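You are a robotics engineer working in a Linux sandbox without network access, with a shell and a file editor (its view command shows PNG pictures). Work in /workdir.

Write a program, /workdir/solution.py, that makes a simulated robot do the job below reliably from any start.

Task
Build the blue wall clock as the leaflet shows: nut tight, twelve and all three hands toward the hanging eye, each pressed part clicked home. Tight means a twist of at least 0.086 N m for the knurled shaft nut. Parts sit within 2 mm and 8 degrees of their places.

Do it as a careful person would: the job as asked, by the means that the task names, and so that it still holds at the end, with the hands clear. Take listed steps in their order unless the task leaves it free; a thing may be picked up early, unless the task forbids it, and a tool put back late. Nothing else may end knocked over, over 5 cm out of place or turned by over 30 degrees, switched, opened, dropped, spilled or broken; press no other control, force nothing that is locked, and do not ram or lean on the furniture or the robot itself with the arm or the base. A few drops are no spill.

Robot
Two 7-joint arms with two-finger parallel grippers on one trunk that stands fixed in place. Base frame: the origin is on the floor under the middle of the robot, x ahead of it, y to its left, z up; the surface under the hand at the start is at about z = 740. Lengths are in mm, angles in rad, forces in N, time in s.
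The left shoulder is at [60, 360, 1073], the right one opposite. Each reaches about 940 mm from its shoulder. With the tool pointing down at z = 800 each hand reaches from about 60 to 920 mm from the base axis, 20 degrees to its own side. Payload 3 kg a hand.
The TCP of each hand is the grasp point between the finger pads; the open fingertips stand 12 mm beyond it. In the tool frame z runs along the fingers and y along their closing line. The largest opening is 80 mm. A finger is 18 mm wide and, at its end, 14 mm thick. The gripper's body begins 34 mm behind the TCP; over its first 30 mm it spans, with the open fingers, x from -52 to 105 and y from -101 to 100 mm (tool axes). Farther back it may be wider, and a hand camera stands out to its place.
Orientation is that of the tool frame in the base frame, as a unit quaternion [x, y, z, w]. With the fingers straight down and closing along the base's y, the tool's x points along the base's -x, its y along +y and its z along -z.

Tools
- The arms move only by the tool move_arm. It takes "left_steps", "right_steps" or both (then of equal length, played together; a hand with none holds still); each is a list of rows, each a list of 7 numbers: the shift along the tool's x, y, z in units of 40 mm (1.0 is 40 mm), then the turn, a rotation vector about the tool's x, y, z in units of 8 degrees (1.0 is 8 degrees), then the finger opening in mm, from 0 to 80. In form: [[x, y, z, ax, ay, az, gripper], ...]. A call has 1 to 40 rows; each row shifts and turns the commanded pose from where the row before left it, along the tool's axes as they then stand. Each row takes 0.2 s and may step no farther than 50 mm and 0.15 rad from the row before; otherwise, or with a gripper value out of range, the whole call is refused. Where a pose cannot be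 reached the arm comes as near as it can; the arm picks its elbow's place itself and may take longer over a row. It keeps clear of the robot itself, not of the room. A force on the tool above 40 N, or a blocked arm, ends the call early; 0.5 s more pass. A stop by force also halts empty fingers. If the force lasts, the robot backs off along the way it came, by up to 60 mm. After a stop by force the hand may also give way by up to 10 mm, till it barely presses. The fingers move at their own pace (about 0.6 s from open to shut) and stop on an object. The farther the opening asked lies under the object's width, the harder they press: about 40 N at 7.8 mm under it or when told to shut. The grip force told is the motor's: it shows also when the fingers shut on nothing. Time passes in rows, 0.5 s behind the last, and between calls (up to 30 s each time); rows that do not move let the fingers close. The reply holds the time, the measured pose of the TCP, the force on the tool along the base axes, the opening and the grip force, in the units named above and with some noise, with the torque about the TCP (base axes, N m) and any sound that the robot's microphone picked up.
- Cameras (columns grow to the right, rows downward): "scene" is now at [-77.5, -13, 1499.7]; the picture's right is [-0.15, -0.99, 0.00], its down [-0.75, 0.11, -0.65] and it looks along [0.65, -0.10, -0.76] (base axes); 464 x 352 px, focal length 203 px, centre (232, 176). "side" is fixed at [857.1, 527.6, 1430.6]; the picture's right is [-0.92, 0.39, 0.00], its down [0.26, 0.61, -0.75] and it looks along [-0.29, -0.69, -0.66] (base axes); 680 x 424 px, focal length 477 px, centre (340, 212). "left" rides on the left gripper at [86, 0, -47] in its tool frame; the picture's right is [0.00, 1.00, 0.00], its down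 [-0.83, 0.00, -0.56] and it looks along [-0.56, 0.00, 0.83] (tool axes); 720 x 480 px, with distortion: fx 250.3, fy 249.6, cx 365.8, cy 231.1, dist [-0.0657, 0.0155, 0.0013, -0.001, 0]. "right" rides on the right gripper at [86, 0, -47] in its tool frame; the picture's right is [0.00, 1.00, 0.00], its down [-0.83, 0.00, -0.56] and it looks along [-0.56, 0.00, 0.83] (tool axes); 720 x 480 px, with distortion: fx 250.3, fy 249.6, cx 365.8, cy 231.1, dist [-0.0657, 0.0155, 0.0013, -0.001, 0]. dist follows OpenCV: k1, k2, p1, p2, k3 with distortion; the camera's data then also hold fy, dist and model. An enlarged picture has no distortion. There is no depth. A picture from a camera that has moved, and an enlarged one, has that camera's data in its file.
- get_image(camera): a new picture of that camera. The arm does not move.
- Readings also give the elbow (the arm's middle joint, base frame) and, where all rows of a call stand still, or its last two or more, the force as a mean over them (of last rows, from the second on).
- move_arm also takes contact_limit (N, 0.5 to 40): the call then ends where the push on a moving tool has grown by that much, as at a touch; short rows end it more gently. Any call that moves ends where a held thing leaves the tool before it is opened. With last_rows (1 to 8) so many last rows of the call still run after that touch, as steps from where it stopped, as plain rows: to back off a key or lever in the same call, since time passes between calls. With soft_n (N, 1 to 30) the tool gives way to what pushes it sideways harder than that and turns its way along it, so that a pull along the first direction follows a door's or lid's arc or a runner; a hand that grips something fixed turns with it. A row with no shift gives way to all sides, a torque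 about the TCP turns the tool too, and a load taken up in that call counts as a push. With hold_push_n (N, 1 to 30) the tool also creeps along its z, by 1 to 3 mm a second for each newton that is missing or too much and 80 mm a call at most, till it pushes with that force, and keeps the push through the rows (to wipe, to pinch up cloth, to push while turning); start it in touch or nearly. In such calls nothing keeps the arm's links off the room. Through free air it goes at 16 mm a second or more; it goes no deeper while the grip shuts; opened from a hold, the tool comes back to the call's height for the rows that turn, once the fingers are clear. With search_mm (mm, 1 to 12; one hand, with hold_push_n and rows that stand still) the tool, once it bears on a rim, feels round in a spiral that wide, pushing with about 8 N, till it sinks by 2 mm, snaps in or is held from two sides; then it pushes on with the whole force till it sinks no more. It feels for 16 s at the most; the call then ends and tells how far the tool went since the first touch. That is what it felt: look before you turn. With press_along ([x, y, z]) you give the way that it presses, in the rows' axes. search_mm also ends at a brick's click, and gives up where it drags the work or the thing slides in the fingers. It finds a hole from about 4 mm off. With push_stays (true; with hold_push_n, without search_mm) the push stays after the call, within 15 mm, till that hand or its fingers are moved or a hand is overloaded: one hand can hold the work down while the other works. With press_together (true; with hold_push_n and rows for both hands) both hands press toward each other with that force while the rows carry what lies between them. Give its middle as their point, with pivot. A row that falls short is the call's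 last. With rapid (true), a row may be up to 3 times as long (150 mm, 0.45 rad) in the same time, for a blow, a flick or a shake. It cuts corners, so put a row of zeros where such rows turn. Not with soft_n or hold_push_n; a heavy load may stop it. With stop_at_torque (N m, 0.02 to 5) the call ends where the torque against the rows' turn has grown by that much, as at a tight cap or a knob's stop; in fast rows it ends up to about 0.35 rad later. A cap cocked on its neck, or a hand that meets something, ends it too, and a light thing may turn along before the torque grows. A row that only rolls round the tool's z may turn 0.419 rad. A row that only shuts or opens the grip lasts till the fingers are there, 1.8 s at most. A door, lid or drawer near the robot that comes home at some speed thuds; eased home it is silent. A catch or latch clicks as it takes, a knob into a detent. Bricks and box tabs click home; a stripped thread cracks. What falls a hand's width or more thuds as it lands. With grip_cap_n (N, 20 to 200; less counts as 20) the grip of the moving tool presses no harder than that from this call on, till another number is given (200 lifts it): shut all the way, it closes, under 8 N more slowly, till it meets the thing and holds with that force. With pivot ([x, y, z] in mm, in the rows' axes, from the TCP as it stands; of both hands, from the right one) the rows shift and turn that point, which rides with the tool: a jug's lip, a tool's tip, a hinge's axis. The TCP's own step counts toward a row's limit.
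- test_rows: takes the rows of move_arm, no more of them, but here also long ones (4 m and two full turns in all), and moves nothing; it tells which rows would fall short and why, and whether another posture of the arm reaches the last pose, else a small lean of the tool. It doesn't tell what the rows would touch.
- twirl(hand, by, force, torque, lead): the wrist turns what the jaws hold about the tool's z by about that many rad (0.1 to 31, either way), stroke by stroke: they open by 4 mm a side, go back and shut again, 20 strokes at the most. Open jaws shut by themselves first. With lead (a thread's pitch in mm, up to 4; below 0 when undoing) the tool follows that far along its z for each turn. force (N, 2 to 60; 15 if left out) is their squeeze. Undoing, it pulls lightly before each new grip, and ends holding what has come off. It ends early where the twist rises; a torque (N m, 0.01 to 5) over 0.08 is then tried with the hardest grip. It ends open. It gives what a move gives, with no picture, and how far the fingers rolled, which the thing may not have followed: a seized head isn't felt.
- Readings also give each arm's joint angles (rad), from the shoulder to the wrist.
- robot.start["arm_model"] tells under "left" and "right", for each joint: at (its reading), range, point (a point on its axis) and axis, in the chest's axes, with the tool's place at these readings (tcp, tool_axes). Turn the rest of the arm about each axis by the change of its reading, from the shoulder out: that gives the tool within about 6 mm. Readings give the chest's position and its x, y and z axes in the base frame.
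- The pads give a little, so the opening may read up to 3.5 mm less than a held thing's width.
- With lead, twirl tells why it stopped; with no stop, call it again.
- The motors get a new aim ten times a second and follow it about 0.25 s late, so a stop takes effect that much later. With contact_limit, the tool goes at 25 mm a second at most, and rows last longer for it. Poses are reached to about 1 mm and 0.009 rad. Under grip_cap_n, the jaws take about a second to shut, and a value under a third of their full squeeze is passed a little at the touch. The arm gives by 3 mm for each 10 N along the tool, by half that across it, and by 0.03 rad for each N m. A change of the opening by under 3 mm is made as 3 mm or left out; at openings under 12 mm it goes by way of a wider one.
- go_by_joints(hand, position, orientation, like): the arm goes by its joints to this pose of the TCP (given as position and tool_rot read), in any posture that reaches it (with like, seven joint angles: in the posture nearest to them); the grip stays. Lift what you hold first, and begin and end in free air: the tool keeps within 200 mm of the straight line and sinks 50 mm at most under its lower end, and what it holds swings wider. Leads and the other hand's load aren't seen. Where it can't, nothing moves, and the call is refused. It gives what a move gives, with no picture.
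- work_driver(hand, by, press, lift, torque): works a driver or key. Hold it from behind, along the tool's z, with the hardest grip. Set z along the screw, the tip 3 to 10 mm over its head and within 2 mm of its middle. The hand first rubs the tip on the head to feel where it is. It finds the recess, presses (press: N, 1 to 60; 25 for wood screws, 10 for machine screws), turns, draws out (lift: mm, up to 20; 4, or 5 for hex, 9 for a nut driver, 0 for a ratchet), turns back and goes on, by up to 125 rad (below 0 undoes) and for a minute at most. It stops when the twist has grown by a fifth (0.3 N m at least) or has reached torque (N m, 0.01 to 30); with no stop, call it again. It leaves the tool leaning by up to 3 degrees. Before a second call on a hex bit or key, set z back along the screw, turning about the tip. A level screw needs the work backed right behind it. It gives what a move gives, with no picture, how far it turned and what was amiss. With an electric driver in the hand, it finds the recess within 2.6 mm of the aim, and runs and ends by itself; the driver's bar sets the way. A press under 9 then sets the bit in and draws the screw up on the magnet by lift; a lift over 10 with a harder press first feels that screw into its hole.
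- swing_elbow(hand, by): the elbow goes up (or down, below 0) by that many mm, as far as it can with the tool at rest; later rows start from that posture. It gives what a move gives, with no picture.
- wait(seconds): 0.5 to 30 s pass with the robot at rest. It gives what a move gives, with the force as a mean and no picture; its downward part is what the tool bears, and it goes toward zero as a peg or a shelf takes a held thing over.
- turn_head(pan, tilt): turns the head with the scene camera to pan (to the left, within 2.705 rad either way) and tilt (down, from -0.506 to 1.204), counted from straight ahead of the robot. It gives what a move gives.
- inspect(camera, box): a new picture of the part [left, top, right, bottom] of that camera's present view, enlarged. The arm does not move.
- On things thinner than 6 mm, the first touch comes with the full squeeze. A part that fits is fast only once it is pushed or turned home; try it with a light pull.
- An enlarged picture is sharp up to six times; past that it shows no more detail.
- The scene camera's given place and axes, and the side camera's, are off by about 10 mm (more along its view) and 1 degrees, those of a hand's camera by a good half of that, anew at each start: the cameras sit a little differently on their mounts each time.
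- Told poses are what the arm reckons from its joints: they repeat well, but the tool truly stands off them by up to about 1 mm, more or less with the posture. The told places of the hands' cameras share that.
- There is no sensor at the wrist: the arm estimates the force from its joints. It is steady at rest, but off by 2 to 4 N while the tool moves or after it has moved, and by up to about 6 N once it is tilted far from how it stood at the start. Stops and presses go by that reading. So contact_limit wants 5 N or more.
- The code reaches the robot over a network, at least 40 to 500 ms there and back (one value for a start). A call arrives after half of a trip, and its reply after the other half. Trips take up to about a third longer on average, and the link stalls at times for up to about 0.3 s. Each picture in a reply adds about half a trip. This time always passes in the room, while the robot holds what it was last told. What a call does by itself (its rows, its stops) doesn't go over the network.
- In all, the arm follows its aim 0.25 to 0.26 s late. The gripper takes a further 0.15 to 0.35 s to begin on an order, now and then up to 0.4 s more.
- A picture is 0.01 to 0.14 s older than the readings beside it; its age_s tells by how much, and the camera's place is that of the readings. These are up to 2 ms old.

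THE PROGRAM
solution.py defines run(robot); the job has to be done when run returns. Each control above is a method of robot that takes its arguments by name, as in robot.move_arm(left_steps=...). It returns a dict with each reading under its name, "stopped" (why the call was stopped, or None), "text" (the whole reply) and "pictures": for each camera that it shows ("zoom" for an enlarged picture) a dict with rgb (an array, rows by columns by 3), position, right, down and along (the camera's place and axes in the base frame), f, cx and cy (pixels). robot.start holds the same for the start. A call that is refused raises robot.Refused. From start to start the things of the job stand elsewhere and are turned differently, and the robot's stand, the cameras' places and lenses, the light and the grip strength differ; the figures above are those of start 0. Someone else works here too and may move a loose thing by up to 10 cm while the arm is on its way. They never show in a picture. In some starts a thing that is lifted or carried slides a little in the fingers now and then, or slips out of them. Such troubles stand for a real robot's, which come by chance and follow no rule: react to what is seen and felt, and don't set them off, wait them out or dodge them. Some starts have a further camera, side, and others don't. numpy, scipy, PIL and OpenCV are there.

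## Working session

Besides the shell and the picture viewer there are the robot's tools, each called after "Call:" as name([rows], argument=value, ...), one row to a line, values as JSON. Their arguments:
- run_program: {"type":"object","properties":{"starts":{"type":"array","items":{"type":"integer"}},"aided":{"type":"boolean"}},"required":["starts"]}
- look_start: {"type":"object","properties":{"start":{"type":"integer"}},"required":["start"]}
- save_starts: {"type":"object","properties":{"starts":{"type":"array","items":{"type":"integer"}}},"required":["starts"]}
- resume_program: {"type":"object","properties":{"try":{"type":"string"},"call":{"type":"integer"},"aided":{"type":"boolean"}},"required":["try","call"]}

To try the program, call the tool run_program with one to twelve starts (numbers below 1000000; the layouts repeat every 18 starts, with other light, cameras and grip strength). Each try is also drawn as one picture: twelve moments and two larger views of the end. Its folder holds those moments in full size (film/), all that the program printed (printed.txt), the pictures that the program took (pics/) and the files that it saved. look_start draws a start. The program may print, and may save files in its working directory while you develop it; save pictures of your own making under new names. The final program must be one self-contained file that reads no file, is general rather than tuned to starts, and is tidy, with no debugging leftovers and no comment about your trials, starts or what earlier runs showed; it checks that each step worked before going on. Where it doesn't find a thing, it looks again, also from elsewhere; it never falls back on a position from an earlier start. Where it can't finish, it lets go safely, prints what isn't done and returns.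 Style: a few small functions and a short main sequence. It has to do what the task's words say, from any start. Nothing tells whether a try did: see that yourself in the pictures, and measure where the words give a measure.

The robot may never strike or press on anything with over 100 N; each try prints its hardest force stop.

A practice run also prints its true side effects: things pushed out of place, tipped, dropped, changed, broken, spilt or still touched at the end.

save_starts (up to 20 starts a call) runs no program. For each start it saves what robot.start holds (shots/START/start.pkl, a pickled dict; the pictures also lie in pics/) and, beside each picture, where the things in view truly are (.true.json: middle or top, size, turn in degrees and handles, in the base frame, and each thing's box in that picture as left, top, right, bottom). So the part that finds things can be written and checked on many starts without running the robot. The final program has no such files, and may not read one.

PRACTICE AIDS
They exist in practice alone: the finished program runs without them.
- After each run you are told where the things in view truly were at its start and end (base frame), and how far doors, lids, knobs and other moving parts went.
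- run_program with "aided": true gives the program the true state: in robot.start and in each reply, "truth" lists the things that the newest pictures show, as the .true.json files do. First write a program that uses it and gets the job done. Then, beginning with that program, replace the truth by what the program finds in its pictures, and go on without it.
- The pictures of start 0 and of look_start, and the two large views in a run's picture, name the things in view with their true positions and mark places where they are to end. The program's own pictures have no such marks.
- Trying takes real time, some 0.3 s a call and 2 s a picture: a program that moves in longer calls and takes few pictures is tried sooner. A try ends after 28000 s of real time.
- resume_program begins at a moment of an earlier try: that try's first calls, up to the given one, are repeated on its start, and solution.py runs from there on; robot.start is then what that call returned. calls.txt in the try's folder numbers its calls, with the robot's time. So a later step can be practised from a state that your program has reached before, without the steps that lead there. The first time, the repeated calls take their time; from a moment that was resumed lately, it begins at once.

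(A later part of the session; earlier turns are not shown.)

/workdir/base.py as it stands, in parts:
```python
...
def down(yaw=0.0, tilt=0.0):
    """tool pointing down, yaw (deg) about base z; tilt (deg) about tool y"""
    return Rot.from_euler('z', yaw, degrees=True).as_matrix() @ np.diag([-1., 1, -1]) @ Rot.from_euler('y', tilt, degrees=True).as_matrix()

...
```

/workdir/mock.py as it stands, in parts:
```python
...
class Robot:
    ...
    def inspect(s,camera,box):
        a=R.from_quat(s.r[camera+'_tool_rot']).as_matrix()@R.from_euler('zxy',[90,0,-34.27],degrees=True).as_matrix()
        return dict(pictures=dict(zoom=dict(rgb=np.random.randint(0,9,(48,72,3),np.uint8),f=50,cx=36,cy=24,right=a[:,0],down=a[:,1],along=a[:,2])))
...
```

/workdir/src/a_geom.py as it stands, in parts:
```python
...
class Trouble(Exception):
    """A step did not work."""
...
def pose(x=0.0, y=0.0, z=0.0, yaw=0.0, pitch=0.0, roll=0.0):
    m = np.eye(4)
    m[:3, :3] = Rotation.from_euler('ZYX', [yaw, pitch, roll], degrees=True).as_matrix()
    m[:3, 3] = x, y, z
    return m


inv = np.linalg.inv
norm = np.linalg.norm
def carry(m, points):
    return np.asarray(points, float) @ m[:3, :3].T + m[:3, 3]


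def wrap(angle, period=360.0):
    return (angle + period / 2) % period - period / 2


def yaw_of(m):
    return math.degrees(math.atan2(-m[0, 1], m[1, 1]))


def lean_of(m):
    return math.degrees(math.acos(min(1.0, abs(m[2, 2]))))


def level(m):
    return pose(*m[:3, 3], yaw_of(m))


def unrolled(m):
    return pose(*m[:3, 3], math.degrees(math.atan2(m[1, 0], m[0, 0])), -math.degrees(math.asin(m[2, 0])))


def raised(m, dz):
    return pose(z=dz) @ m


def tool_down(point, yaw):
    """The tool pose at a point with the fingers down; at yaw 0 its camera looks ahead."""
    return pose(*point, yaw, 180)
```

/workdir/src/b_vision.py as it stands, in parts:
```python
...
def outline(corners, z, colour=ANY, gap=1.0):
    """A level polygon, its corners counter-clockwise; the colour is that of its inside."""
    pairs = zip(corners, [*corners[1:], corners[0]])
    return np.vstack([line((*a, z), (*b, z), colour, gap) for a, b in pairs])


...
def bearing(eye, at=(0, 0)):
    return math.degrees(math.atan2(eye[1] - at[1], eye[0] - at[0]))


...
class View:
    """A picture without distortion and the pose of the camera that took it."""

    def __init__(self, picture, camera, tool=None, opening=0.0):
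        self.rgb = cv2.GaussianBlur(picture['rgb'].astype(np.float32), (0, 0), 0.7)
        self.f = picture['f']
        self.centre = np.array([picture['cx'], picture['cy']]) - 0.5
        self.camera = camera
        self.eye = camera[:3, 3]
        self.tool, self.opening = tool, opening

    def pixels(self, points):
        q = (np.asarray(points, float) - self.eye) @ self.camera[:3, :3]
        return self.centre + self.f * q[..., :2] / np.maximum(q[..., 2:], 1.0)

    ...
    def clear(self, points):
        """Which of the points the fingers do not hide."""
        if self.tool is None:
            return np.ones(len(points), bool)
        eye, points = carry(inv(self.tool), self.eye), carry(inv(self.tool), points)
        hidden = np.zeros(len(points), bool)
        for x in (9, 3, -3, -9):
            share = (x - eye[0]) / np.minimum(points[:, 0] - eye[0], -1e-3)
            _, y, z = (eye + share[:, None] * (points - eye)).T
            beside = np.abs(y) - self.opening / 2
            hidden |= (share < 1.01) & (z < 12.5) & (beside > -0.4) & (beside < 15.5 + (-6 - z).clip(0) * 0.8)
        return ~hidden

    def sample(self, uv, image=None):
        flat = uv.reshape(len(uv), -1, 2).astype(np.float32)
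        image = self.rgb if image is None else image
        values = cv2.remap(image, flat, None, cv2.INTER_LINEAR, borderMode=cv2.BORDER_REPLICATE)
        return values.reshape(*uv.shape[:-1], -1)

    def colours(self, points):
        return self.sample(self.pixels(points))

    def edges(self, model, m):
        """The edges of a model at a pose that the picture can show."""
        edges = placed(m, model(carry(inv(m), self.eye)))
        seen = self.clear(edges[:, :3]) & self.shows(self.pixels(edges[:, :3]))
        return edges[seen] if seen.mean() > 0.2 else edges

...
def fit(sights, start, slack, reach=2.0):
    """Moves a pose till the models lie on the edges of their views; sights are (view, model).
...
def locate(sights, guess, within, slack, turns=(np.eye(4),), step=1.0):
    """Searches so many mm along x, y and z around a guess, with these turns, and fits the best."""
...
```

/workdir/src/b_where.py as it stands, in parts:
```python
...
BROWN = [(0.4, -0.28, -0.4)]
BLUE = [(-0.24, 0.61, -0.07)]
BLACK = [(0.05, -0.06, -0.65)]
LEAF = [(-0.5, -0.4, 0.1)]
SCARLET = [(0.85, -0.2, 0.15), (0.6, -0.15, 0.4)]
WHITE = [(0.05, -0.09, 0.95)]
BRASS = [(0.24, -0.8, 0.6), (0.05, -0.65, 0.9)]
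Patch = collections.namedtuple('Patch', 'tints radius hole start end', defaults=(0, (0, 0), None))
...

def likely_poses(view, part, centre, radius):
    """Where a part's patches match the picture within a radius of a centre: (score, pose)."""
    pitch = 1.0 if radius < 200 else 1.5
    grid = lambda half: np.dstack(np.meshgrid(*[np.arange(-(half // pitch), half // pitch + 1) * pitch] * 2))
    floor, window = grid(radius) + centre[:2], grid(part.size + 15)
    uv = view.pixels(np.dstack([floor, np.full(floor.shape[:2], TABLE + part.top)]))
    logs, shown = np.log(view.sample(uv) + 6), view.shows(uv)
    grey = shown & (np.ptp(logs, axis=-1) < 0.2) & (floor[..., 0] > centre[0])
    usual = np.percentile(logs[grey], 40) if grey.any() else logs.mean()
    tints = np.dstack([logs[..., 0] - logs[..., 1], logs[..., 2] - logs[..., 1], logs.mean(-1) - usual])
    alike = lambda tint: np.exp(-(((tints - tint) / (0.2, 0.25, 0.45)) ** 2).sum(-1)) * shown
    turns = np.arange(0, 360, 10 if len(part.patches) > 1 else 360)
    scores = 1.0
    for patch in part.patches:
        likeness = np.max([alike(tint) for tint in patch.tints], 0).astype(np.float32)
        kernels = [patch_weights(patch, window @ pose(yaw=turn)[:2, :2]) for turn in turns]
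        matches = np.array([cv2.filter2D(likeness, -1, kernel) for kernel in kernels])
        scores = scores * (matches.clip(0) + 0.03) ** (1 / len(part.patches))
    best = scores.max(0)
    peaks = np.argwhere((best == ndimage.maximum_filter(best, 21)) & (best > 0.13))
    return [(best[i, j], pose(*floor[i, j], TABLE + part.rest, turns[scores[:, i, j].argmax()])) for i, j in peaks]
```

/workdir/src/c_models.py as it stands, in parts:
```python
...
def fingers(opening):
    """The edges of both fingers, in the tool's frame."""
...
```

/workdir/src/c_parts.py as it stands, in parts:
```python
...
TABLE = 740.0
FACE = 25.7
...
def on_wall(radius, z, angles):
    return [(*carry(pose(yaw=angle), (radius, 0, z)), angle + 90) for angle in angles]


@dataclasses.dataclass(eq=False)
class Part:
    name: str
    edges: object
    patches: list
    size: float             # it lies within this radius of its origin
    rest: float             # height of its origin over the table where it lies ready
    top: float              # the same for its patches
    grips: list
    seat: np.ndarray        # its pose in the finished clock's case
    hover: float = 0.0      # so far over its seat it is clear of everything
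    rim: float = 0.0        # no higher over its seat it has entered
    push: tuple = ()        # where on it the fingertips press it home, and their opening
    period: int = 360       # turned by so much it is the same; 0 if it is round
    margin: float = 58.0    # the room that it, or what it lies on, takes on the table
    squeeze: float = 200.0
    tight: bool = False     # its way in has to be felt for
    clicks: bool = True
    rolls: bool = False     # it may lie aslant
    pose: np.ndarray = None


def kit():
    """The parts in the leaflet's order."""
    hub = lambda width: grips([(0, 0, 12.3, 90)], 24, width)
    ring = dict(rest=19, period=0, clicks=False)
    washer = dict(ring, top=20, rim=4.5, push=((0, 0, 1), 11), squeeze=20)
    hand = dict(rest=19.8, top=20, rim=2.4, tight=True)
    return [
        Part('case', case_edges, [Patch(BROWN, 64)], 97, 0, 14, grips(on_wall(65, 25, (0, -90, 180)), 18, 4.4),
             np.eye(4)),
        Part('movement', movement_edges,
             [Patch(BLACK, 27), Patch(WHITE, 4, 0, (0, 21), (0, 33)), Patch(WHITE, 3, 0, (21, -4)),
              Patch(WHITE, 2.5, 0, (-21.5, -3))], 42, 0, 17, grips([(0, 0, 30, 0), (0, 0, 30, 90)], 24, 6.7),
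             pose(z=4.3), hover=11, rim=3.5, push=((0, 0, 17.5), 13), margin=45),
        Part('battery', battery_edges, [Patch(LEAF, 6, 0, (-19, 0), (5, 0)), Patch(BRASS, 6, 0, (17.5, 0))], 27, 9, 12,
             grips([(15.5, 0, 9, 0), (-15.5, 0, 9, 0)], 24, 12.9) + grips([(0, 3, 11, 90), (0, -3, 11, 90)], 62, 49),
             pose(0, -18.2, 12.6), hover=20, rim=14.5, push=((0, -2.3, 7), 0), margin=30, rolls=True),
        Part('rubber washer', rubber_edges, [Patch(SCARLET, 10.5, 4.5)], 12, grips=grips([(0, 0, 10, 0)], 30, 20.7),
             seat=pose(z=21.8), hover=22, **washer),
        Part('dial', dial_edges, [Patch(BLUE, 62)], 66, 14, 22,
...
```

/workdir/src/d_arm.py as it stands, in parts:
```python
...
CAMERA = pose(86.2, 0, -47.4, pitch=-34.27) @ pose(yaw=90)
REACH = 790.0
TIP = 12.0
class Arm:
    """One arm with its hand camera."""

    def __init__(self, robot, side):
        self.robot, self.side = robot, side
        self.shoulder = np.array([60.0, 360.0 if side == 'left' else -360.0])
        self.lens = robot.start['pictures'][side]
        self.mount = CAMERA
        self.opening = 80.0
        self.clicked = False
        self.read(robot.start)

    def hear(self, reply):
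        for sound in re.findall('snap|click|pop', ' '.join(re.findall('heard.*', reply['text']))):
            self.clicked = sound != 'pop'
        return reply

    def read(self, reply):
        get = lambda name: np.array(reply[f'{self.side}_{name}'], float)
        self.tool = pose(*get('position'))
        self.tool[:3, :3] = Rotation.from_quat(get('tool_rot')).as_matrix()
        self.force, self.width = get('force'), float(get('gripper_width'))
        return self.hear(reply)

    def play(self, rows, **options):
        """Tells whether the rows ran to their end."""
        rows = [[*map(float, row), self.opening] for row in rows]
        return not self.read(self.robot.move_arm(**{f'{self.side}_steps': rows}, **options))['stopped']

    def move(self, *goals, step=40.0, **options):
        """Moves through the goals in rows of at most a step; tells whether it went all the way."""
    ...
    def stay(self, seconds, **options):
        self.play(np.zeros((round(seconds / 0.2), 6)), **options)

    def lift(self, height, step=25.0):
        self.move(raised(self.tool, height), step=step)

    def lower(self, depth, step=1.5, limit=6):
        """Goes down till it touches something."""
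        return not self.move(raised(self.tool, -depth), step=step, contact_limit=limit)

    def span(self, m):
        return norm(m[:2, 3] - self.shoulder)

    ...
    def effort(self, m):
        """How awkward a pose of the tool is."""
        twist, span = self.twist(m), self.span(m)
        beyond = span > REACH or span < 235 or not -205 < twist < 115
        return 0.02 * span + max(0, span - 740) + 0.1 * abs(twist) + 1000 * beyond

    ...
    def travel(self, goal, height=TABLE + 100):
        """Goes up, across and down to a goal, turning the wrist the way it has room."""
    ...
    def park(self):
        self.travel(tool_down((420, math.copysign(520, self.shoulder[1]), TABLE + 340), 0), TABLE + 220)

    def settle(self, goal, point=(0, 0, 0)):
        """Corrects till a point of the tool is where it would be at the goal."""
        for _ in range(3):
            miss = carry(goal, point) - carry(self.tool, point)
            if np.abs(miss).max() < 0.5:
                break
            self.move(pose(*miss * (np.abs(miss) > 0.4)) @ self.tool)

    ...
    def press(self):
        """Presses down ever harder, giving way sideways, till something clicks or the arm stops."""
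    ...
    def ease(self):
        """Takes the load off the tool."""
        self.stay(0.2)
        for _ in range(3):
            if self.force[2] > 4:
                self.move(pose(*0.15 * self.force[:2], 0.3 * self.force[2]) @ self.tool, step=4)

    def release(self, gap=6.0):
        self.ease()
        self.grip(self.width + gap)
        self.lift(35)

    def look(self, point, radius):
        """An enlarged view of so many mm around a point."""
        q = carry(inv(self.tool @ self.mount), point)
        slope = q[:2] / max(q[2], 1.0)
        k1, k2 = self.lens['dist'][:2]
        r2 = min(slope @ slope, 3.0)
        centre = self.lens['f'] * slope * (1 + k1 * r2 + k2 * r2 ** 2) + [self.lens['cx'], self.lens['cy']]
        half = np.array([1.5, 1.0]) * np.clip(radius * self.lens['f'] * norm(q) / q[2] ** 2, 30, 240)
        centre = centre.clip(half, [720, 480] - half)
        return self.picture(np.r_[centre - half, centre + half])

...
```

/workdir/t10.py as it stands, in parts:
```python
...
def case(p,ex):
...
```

```bash
cd /workdir && python3 - <<'E'
import re
def sub(f,a,b):
    s=open(f).read(); assert s.count(a)==1,(f,a,s.count(a)); open(f,'w').write(s.replace(a,b))
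sub('src/b_vision.py','''    """A picture without distortion and the pose of the camera that took it."""

    def __init__(self, picture, camera, tool=None, opening=0.0):''','''    """A picture without distortion, taken from the hand at a pose of the tool."""

    def __init__(self, picture, tool, mount, opening=None):''')
sub('src/b_vision.py','''        self.camera = camera
        self.eye = camera[:3, 3]
''','''        self.camera = tool @ mount
        self.eye = self.camera[:3, 3]
''')
sub('src/b_vision.py','if self.tool is None:','if self.opening is None:')
sub('src/b_vision.py','''    def colours(self, points):
        return self.sample(self.pixels(points))

''','')
s=open('src/d_arm.py').read()
s=s[:s.index('    def look(self')]+'''    def look(self, points, margin):
        """An enlarged picture of some points and so many mm around them."""
        q = carry(inv(self.tool @ self.mount), points)
        slopes = q[:, :2] / q[:, 2:].clip(20)
        k1, k2 = self.lens['dist'][:2]
        r2 = (slopes ** 2).sum(1, keepdims=True).clip(0, 3)
        uv = self.lens['f'] * slopes * (1 + k1 * r2 + k2 * r2 ** 2) + [self.lens['cx'], self.lens['cy']]
        low, high = uv.min(0).clip(0, [720, 480]), uv.max(0).clip(0, [720, 480])
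        half = (high - low) / 2 + margin * self.lens['f'] / q[:, 2].clip(20).mean()
        half = np.array([1.5, 1.0]) * np.clip(max(half / [1.5, 1.0]), 30, 240)
        centre = ((low + high) / 2).clip(half, [720, 480] - half)
        return self.picture(np.r_[centre - half, centre + half])

    def picture(self, box=(0, 0, 720, 480)):
        zoom = self.hear(self.robot.inspect(camera=self.side, box=[round(v) for v in box]))['pictures']['zoom']
        axes = Rotation.from_matrix(np.c_[zoom['right'], zoom['down'], zoom['along']]).as_matrix()
        self.tool = self.tool.copy()
        self.tool[:3, :3] = axes @ CAMERA[:3, :3].T
        return zoom

    def view(self, picture):
        return View(picture, self.tool, self.mount, self.width)

    def calibrate(self):
        """Finds the camera's true place on the hand from pictures of the fingers."""
        sights = []
        for opening in (16, 50, 80):
            self.grip(opening)
            self.stay(0.2)
            picture = self.picture([250 - opening, 250 - opening / 8, 470 + opening, 420 + opening * 0.7])
            sights.append((View(picture, np.eye(4), CAMERA), fingers(self.width)))
        rough, _ = locate(sights[1:2], np.eye(4), (14, 14, 18), (3, 3, 3, 0.5, 0.5, 0.5), step=2)
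        found, agree = fit(sights, rough, (3, 3, 3, 1, 1, 1), 1.5)
        self.mount = inv(found) @ CAMERA
        return agree > 0.6
'''
s=s.replace('''        self.clicked = False
        self.read''','''        self.clicked = False
        self.grasp = None
        self.read''')
s=s.replace('''        self.grip(self.width + gap)
        self.lift(35)''','''        self.grip(self.width + gap)
        self.grasp = None
        self.lift(35)''')
s=s.replace('''    """One arm with its hand camera."""''','''    """One arm with its hand camera; grasp is the pose of what it holds, in the tool's frame."""''')
open('src/d_arm.py','w').write(s)

s=open('src/c_parts.py').read()
a=s.index('@dataclasses'); 
s=s[:a]+'''@dataclasses.dataclass(eq=False)
class Part:
    name: str
    edges: object
    patches: list
    rest: float             # height of its origin over the table where it lies ready
    top: float              # height of its patches over its origin
    grips: list
    seat: np.ndarray        # its pose in the finished clock's case
    hover: float = 0.0      # so far over its seat it is clear of everything
    rim: float = 0.0        # no higher over its seat it has entered
    push: tuple = ()        # where on it the fingertips press it home, and their opening
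    period: int = 360       # turned by so much it is the same; 0 if it is round
    margin: float = 58.0    # the room that it, or what it lies on, takes on the table
    squeeze: float = 200.0
    tight: bool = False     # its way in has to be felt for
    clicks: bool = True
    rolls: bool = False     # it may lie aslant
    pose: np.ndarray = None
    source: np.ndarray = None

    def __post_init__(self):
        self.outline = self.edges(np.array([0.0, -1.0, 300.0]))[:, :3]
        self.size = norm(self.outline[:, :2], axis=1).max()
        self.twins = [pose(yaw=angle) for angle in range(0, 360, self.period or 15)]

    def slack(self, side=2.0, depth=1.5):
        return side, side, depth, 5 * self.rolls, 5 * self.rolls, 2 if self.period else 0


def kit():
    """The parts in the leaflet's order."""
    hub = lambda width: grips([(0, 0, 12.3, 90)], 24, width)
    ring = dict(rest=19, period=0, clicks=False)
    washer = dict(ring, top=1, rim=4.5, squeeze=20)
    hand = dict(rest=19.8, top=0.8, rim=2.4, tight=True)
    return [
        Part('case', case_edges, [Patch(BROWN, 64)], 0, 14, grips(on_wall(65, 25, (0, -90, 180)), 18, 4.4), np.eye(4)),
        Part('movement', movement_edges,
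             [Patch(BLACK, 27), Patch(WHITE, 4, 0, (0, 21), (0, 33)), Patch(WHITE, 3, 0, (21, -4)),
              Patch(WHITE, 2.5, 0, (-21.5, -3))], 0, 17, grips([(0, 0, 30, 0), (0, 0, 30, 90)], 24, 6.7),
             pose(z=4.3), hover=11, rim=3.5, push=((0, 0, 17.5), 13), margin=45),
        Part('battery', battery_edges, [Patch(LEAF, 6, 0, (-19, 0), (5, 0)), Patch(BRASS, 6, 0, (17.5, 0))], 11, 3,
             grips([(15.5, 0, 9, 0), (-15.5, 0, 9, 0)], 24, 12.9) + grips([(0, 3, 11, 90), (0, -3, 11, 90)], 62, 49),
             pose(0, -18.2, 12.6), hover=20, rim=14.5, push=((0, -2.3, 7), 0), margin=30, rolls=True),
        Part('rubber washer', rubber_edges, [Patch(SCARLET, 10.5, 4.5)], grips=grips([(0, 0, 10, 0)], 30, 20.7),
             seat=pose(z=21.8), hover=22, push=((0, 0, 1.7), 11), **washer),
        Part('dial', dial_edges, [Patch(BLUE, 62)], 14, 8,
             grips(on_wall(62.9, 21.25, [a for a in range(0, 360, 30) if a % 90]), 14, 1.2), pose(z=FACE),
             hover=19, rim=2.5, push=((0, 0, 0), 14), margin=66, clicks=False),
        Part('brass washer', brass_edges, [Patch(BRASS + WHITE, 9.5, 4.5)], grips=grips([(0, 0, 10, 0)], 30, 18.6),
             seat=pose(z=FACE + 0.2), hover=18, push=((0, 0, 0.6), 11), **washer),
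        Part('nut', nut_edges, [Patch(WHITE, 8.5, 4.3)], top=5, grips=grips([(0, 0, 13.5, 0)], 28, 16.3),
             seat=pose(z=FACE + 0.8), hover=17.5, rim=5.6, tight=True, **ring),
        *(Part(f'stud at {hour}', stud_edges, [Patch(BRASS + WHITE, 5)], 27, 0, grips([(0, -4.5, 8.2, 90)], 22, 8.9),
               pose(yaw=-30 * hour) @ pose(0, 51.05, FACE + 5.7), hover=8, rim=3, push=((0, -4.5, 0), 0), period=0,
               tight=True) for hour in (12, 3, 6, 9)),
        Part('short hand', short_edges, [Patch(WHITE, 3.5, 0, (0, 7), (0, 28)), Patch(WHITE, 6, 2.5)],
             grips=hub(10.4), seat=pose(z=FACE + 7.8), hover=11.5, push=((0, 0, 2.5), 7.5), **hand),
        Part('long hand', long_edges, [Patch(WHITE, 2.6, 0, (0, 7), (0, 46)), Patch(WHITE, 5.3, 2)],
             grips=hub(8.9), seat=pose(z=FACE + 11.1), hover=8.5, push=((0, 0, 2.5), 5.5), **hand),
        Part('sweep hand', sweep_edges, [Patch(SCARLET, 1.3, 0, (0, 6), (0, 48)), Patch(SCARLET, 4.3)],
             grips=hub(7.4), seat=pose(z=FACE + 15.3), hover=5, push=((0, 0, 3.3), 0), **hand),
        Part('bezel', bezel_edges, [Patch(BRASS, 67, 60)], 0.5, 12, grips([(78.5, 0, 15, 0)], 20, 7.4),
             pose(z=FACE + 9.2), hover=15, rim=5, push=((0, 0, 13), 60), period=180, margin=84)]
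'''
open('src/c_parts.py','w').write(s)
sub('src/b_where.py','''def likely_poses(view, part, centre, radius):
    """Where a part's patches match the picture within a radius of a centre: (score, pose)."""''','''def likely_poses(view, part, centre, radius):
    """Where a part's patches match the picture, within a radius of a centre and at its height: (score, pose)."""''')
sub('src/b_where.py','TABLE + part.top)]))','centre[2] + part.top)]))')
sub('src/b_where.py','pose(*floor[i, j], TABLE + part.rest, turns','pose(*floor[i, j], centre[2], turns')
E
cat > src/e_bench.py <<'E'


# ---------------------------------------------------------------- looking

SURE = 0.45
SURVEY = 'case', 'dial', 'rubber', 'brass', 'nut', 'battery', 'movement', 'bezel', 'long', 'sweep', 'short', 'stud'
LOOKOUTS = (0, 0), (-130, 0), (0, 220), (0, -220), (100, 0)


def see(arm, part, guess, within, turn=5.0, depth=0.0, side=2.0):
    """Looks for a part so many mm and degrees around a guess: its pose, how sure that is, and the sight."""
    sight = arm.view(arm.look(carry(guess, part.outline), within + 5)), part.edges
    step = 2.0 if part.size > 25 and within > 4 else 1.0
    pitch = math.degrees(2 * step / part.size)
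    count = round(min(turn, part.period / 2) / pitch)
    aslant = part.rolls and within > 4
    turns = [pose(yaw=k * pitch, pitch=slant) for k in range(-count, count + 1)
             for slant in (range(-30, 31, 10) if aslant else [0])]
    m, agree = locate([sight], guess, (within, within, 6 if aslant else depth), part.slack(side), turns, step)
    return unrolled(m), agree, sight


def see_in_hand(arm, part):
    """Finds anew how a part lies in the fingers."""
    if abs(arm.width - arm.held_width) > 1.5:
        raise Trouble('it has left the fingers')
    view = View(arm.look(carry(arm.tool @ arm.grasp, part.outline), 8), np.eye(4), arm.mount, arm.width)
    slack = 0.1, 2, 1.5, *[part.size / 25] * 2, 2 if part.period else 0
    grasp, agree = fit([(view, part.edges)], arm.grasp, slack, 1.5)
    if agree < SURE + 0.1:
        turns = [inv(arm.grasp[:, :]) @ pose(*arm.grasp[:3, 3]) @ pose(*-arm.grasp[:3, 3]) @ pose(pitch=angle) @ arm.grasp
                 for angle in range(-12, 13, 3)]
        grasp, agree = max((grasp, agree), locate([(view, part.edges)], arm.grasp, (4, 1, 5), slack, turns),
                           key=lambda found: found[1])
    if agree < SURE - 0.1:
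        raise Trouble('it is not seen in the fingers')
    arm.grasp = grasp


def overlook(arm, part, m, yaw):
    """Brings the camera over a part at a pose."""
    points = carry(m, part.outline)
    centre = (points.min(0) + points.max(0)) / 2
    radius = norm(points - centre, axis=1).max()
    arm.travel(arm.near(raised(tool_down(centre, yaw), 55 + 0.75 * radius) @ pose(x=0.3 * radius - 62)))


def seek(arm, part, near, taken):
    """Looks for a part from one lookout after another, first near a point; not in the discs taken."""
    for offset in LOOKOUTS:
        arm.travel(arm.near(tool_down((*near[:2] + offset, TABLE + 270), 0) @ pose(pitch=15), 640))
        for radius in (130, 330):
            centre = np.r_[near[:2] + offset, near[2]]
            view = arm.view(arm.look([centre], radius))
            found = [(score / (1 + (norm(m[:3, 3] - near) / 400) ** 2), m)
                     for score, m in likely_poses(view, part, centre, radius)
                     if all(norm(m[:2, 3] - place[:2, 3]) > room for place, room in taken)]
            for _, guess in sorted(found, key=lambda pair: -pair[0])[:3]:
                m, agree, _ = see(arm, part, guess, 14 if part.size > 60 else 6, 12 if len(part.patches) > 1 else 180)
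                if agree > SURE + 0.1:
                    return m
    raise Trouble(f'the {part.name} is not to be seen')


# ---------------------------------------------------------------- the bench

class Bench:
    """The arms, the parts and the clock as far as it is built; frame is the pose of its case."""

    def __init__(self, robot):
        self.arms = [Arm(robot, 'left'), Arm(robot, 'right')]
        self.arm = self.arms[0]
        self.parts = kit()
        self.built = self.parts[:1]
        self.frame = None

    def use(self, arm):
        """One arm works at a time; the other waits aside."""
        if arm is not self.arm:
            self.arm.park()
        self.arm = arm
        return arm

    def loose(self):
        return [part for part in self.parts if part not in self.built]

    def latest(self, *names):
        return [part for part in self.built if part.name in names][-1]

    def seat(self, part):
        return self.frame @ part.seat

    def survey(self):
        for arm in self.arms[::-1]:
            arm.park()
            if not any(arm.calibrate() for _ in range(3)):
                raise Trouble(f'the {arm.side} camera does not show its fingers')
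        near, taken = (620, 60), []
        for part in sorted(self.parts, key=lambda part: SURVEY.index(part.name.split()[0])):
            part.pose = part.source = seek(self.arm, part, np.r_[near, TABLE + part.rest], taken)
            near = part.pose[:2, 3]
            taken.append((part.pose, 14 if part.tight else min(part.size + 3, 72)))
        self.frame = self.parts[0].pose

    def see_clock(self, within, turn=5.0):
        """Finds the clock anew from where the camera is; returns the sight, if it is there."""
        mark = self.latest('case', 'movement', 'dial')
        m, agree, sight = see(self.arm, mark, self.seat(mark), within, turn)
        if agree > SURE:
            self.frame = m @ inv(mark.seat)
            return sight

    def find_clock(self, yaw):
        """Looks down on the clock, the tool at this yaw to it, and seeks it if it has been moved."""
        for _ in range(3):
            mark = self.latest('case', 'movement', 'dial')
            overlook(self.arm, mark, self.seat(mark), yaw_of(self.frame) + yaw)
            sight = self.see_clock(8)
            if sight:
                return sight
            self.frame = seek(self.arm, mark, self.seat(mark)[:3, 3], []) @ inv(mark.seat)
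        raise Trouble('the clock is not to be seen')

    def crowding(self, part, tool, opening):
        """What it costs where the fingers would come down on another part, or the hand on the table."""
        others = [carry(other.pose, other.outline) for other in self.loose() if other is not part]
        if part not in self.built:
            others.append(carry(self.frame, self.parts[0].outline))
        x, y, _ = np.abs(carry(inv(tool), np.vstack([np.zeros((1, 3)), *others]))).T
        return 300 * ((x < 13) & (y < opening / 2 + 18)).any() + 150 * (tool[2, 0] < -0.1)

    def plan(self, part, start, end, failed=()):
        """The easiest way to take a part from a pose to another: cost, arm, grip, and both poses as it suits."""
        options = []
        for arm, grip in itertools.product(self.arms, part.grips):
            easiest = lambda poses: min(poses, key=lambda m: arm.effort(m @ grip.pose))
            first = easiest([start @ twin for twin in part.twins])
            last = end if part.seat[:2, 3].any() else easiest([end @ twin for twin in part.twins])
            cost = arm.effort(first @ grip.pose) + arm.effort(last @ grip.pose) + 8 * (arm is not self.arm)
            cost += self.crowding(part, first @ grip.pose, grip.opening) + grip.opening
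            cost += 100 * sum(np.allclose(grip.pose[:3, 3], other.pose[:3, 3]) for other in failed)
            options.append(Plan(cost, arm, grip, first, last))
        return min(options, key=lambda option: option.cost)

    def has_room(self, frame):
        """Whether the clock could stand at this pose."""
        points = carry(frame, self.parts[0].outline)[:, :2]
        things = [(part.pose, part.margin) for part in self.loose()]
        things += [(part.source, part.margin) for part in self.built[1:] if part.rest > 12]
        return all(norm(points - m[:2, 3], axis=1).min() > margin + 8 for m, margin in things)


Plan = collections.namedtuple('Plan', 'cost arm grip first last')
E
cat > src/f_steps.py <<'E'


# ---------------------------------------------------------------- the steps

PRESS_ON_NUT = 9


def holding(arm, part, m):
    """The pose of the tool that brings the part in its fingers to a pose."""
    tool = m @ inv(arm.grasp)
    if part.size > 25 and lean_of(tool) > 1.2:
        return tool
    upright = tool_down((0, 0, 0), yaw_of(tool))
    return pose(*m[:3, 3] - carry(upright, arm.grasp[:3, 3])) @ upright


def grab(bench, part, plan):
    """Looks at a part from two places, and closes the fingers on it."""
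    arm, grip = bench.use(plan.arm), plan.grip
    arm.opening = grip.opening
    overlook(arm, part, plan.first, yaw_of(plan.first @ grip.pose))
    m, agree, above = see(arm, part, plan.first, 8)
    if agree < SURE:
        raise Missing(f'the {part.name} is not where it was')
    arm.travel(raised(m @ grip.pose, 24), 0)
    near, agree, beside = see(arm, part, m, 1, 0)
    if agree < SURE - 0.15:
        raise Missing(f'the {part.name} is not where it was')
    m = unrolled(fit([above, beside], m, part.slack(), 1)[0])
    part.pose = m = m if lean_of(m) > 4 else level(m)
    goal = m @ grip.pose
    arm.settle(raised(goal, 12))
    arm.move(goal, step=3, contact_limit=8)
    if arm.tool[2, 3] > goal[2, 3] + 2.5:
        raise Trouble('the fingers do not get down beside it')
    arm.settle(pose(*goal[:2, 3] - arm.tool[:2, 3]) @ arm.tool)
    arm.grip(0, grip_cap_n=part.squeeze)
    arm.stay(0.6)
    if abs(arm.width - grip.width) > 0.8 + 0.07 * grip.width:
        raise Trouble('the fingers did not close on it')
    arm.grasp, arm.held_width = inv(arm.tool) @ m, arm.width


def make_room(bench, part):
    """Draws the clock nearer, by its wall, where a part cannot be brought into it."""
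    def within(frame, reach):
        plan = bench.plan(part, part.pose, frame @ part.seat)
        return plan.cost < 1000 and plan.arm.span(plan.last @ plan.grip.pose) < reach
    if within(bench.frame, REACH - 10):
        return
    shifts = sorted(itertools.product(range(-120, 31, 10), range(-120, 121, 10)), key=norm)
    for reach, shift in itertools.product((REACH - 35, REACH - 15), shifts):
        if bench.has_room(pose(*shift) @ bench.frame) and within(pose(*shift) @ bench.frame, reach):
            break
    else:
        return
    handle = bench.latest('case', 'dial')
    plan = bench.plan(handle, bench.seat(handle), pose(*shift) @ bench.seat(handle))
    grab(bench, handle, plan)
    plan.arm.move(pose(*shift) @ plan.arm.tool, step=6, contact_limit=15)
    bench.frame = plan.arm.tool @ plan.arm.grasp @ inv(handle.seat)
    plan.arm.release()


def pick(bench, part, failed):
    plan = bench.plan(part, part.pose, bench.seat(part), failed)
    failed.append(plan.grip)
    grab(bench, part, plan)
    part.source = part.pose
    see_in_hand(plan.arm, part)
    plan.arm.lift(9, step=3)
    plan.arm.lift(35)


def insert(bench, part):
    """Brings the part in the fingers to its seat, feels for the way in, and lets it go."""
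    arm = bench.arm
    twins = [np.eye(4)] if part.seat[:2, 3].any() else part.twins
    twin = min(twins, key=lambda twin: arm.effort(bench.seat(part) @ twin @ inv(arm.grasp)))
    over = lambda height: holding(arm, part, raised(bench.seat(part) @ twin, height))
    height = lambda: (arm.tool @ arm.grasp - bench.seat(part))[2, 3]
    above = bench.find_clock(yaw_of(over(0)) - yaw_of(bench.frame))
    see_in_hand(arm, part)
    arm.travel(over(part.hover + 6), 0)
    if part.size < 60:
        bench.refine(above)
    arm.move(over(part.hover))
    arm.settle(over(part.hover), arm.grasp[:3, 3])
    arm.clicked = False
    if not part.tight:
        arm.lower(part.hover + 1.5)
    if height() > part.rim:
        arm.stay(1, hold_push_n=8, search_mm=3)
    if height() > part.rim and not arm.clicked:
        raise Trouble('it did not go in')
    if part.tight and part.clicks:
        arm.press()
    part.pose, part.home = arm.tool @ arm.grasp, arm.clicked
    arm.release()


def push_home(bench, part):
    """Presses on a part with the fingertips; one that does not click is only touched down."""
    point, opening = part.push
    options = [(arm, bench.seat(part) @ raised(tool_down(point, yaw), TIP)) for arm in bench.arms for yaw in (90, -90)]
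    arm, goal = min(options, key=lambda o: o[0].effort(o[1]) + 8 * (o[0] is not bench.arm))
    if arm is not bench.arm:
        yaw = yaw_of(goal) - yaw_of(bench.frame)
        before = bench.frame
        bench.use(arm)
        bench.find_clock(yaw)
        goal = bench.frame @ inv(before) @ goal
    arm.opening = float(opening)
    arm.travel(raised(goal, 25), TABLE + 85)
    arm.stay(0.6)
    arm.settle(raised(goal, 13))
    arm.clicked = False
    arm.lower(15)
    if part.clicks:
        arm.press()
    part.home = arm.clicked
    arm.ease()
    arm.lift(35)


def screw_down(bench, nut):
    """Turns the nut, pressing on it, till the clock under that weight turns along with it."""
    arm = bench.arm
    for _ in range(12):
        axis = carry(bench.seat(nut), (0, 0, 14.5))
        start = tool_down(axis, 100 + bearing(axis, arm.shoulder))
        arm.opening = 28.0
        arm.travel(raised(start, 4), 0)
        arm.settle(start)
        arm.grip(0, grip_cap_n=200)
        arm.stay(0.6, hold_push_n=PRESS_ON_NUT)
        if abs(arm.width - nut.grips[0].width) > 2:
            raise Trouble('the fingers did not close on it')
        for _ in range(6):
            before = yaw_of(bench.frame)
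            arm.play([(0, 0, 0, 0, 0, 50 / 8 / 3)] * 3, hold_push_n=PRESS_ON_NUT)
            if not (bench.see_clock(3, 3) or bench.see_clock(3, 55)):
                raise Trouble('the dial is not seen')
            if wrap(before - yaw_of(bench.frame)) > 6:
                nut.home = True
                return arm.release(12)
        arm.ease()
        arm.grip(28)
    raise Trouble('it does not get tight')


def check(bench, part):
    """Looks whether a part lies in its seat; tells how far over it."""
    if not bench.see_clock(4):
        bench.find_clock(yaw_of(bench.arm.tool) - yaw_of(bench.frame))
    seat = bench.seat(part)
    m, agree, _ = see(bench.arm, part, raised(seat, 2), 1, depth=4, side=0.3)
    x, y, z = (inv(seat) @ m)[:3, 3]
    if agree < SURE - 0.1 or math.hypot(x, y) > 2.5 or abs(wrap(yaw_of(m) - yaw_of(seat), part.period or 1)) > 7:
        raise Trouble('it is not seen in its seat')
    return z


def build_in(bench, part):
    """Puts a part into the clock and makes it fast; a step that fails is tried again."""
    failed, inside = [], False
    for _ in range(7):
        try:
            if not inside:
                if bench.arm.grasp is None:
                    make_room(bench, part)
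                    pick(bench, part, failed)
                insert(bench, part)
                inside = True
            if part.name == 'nut' and not part.home:
                screw_down(bench, part)
            elif not part.home and (part.clicks or check(bench, part) > 1.2):
                bench.see_clock(4)
                push_home(bench, part)
            if part.clicks and not part.home:
                raise Trouble('it has not clicked')
            check(bench, part)
            return bench.built.append(part)
        except Trouble as trouble:
            print(f'{part.name}: {trouble}')
            back_off(bench.arm)
            if isinstance(trouble, Missing):
                part.pose = seek(bench.arm, part, part.pose[:3, 3], [(bench.frame, 70)])
    raise Trouble(f'the {part.name} is not fast in its place')


def back_off(arm):
    if arm.grasp is not None and abs(arm.width - arm.held_width) < 1.5:
        arm.ease()
        arm.lift(30)
    else:
        arm.release()


def run(robot):
    bench = Bench(robot)
    try:
        bench.survey()
        for part in bench.loose():
            build_in(bench, part)
        print('The clock is built.')
    except Trouble as trouble:
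        print(f'Stopped: {trouble}. Not built in:', ', '.join(part.name for part in bench.loose()))
    bench.arm.park()
E
```

```text
(no output)
```

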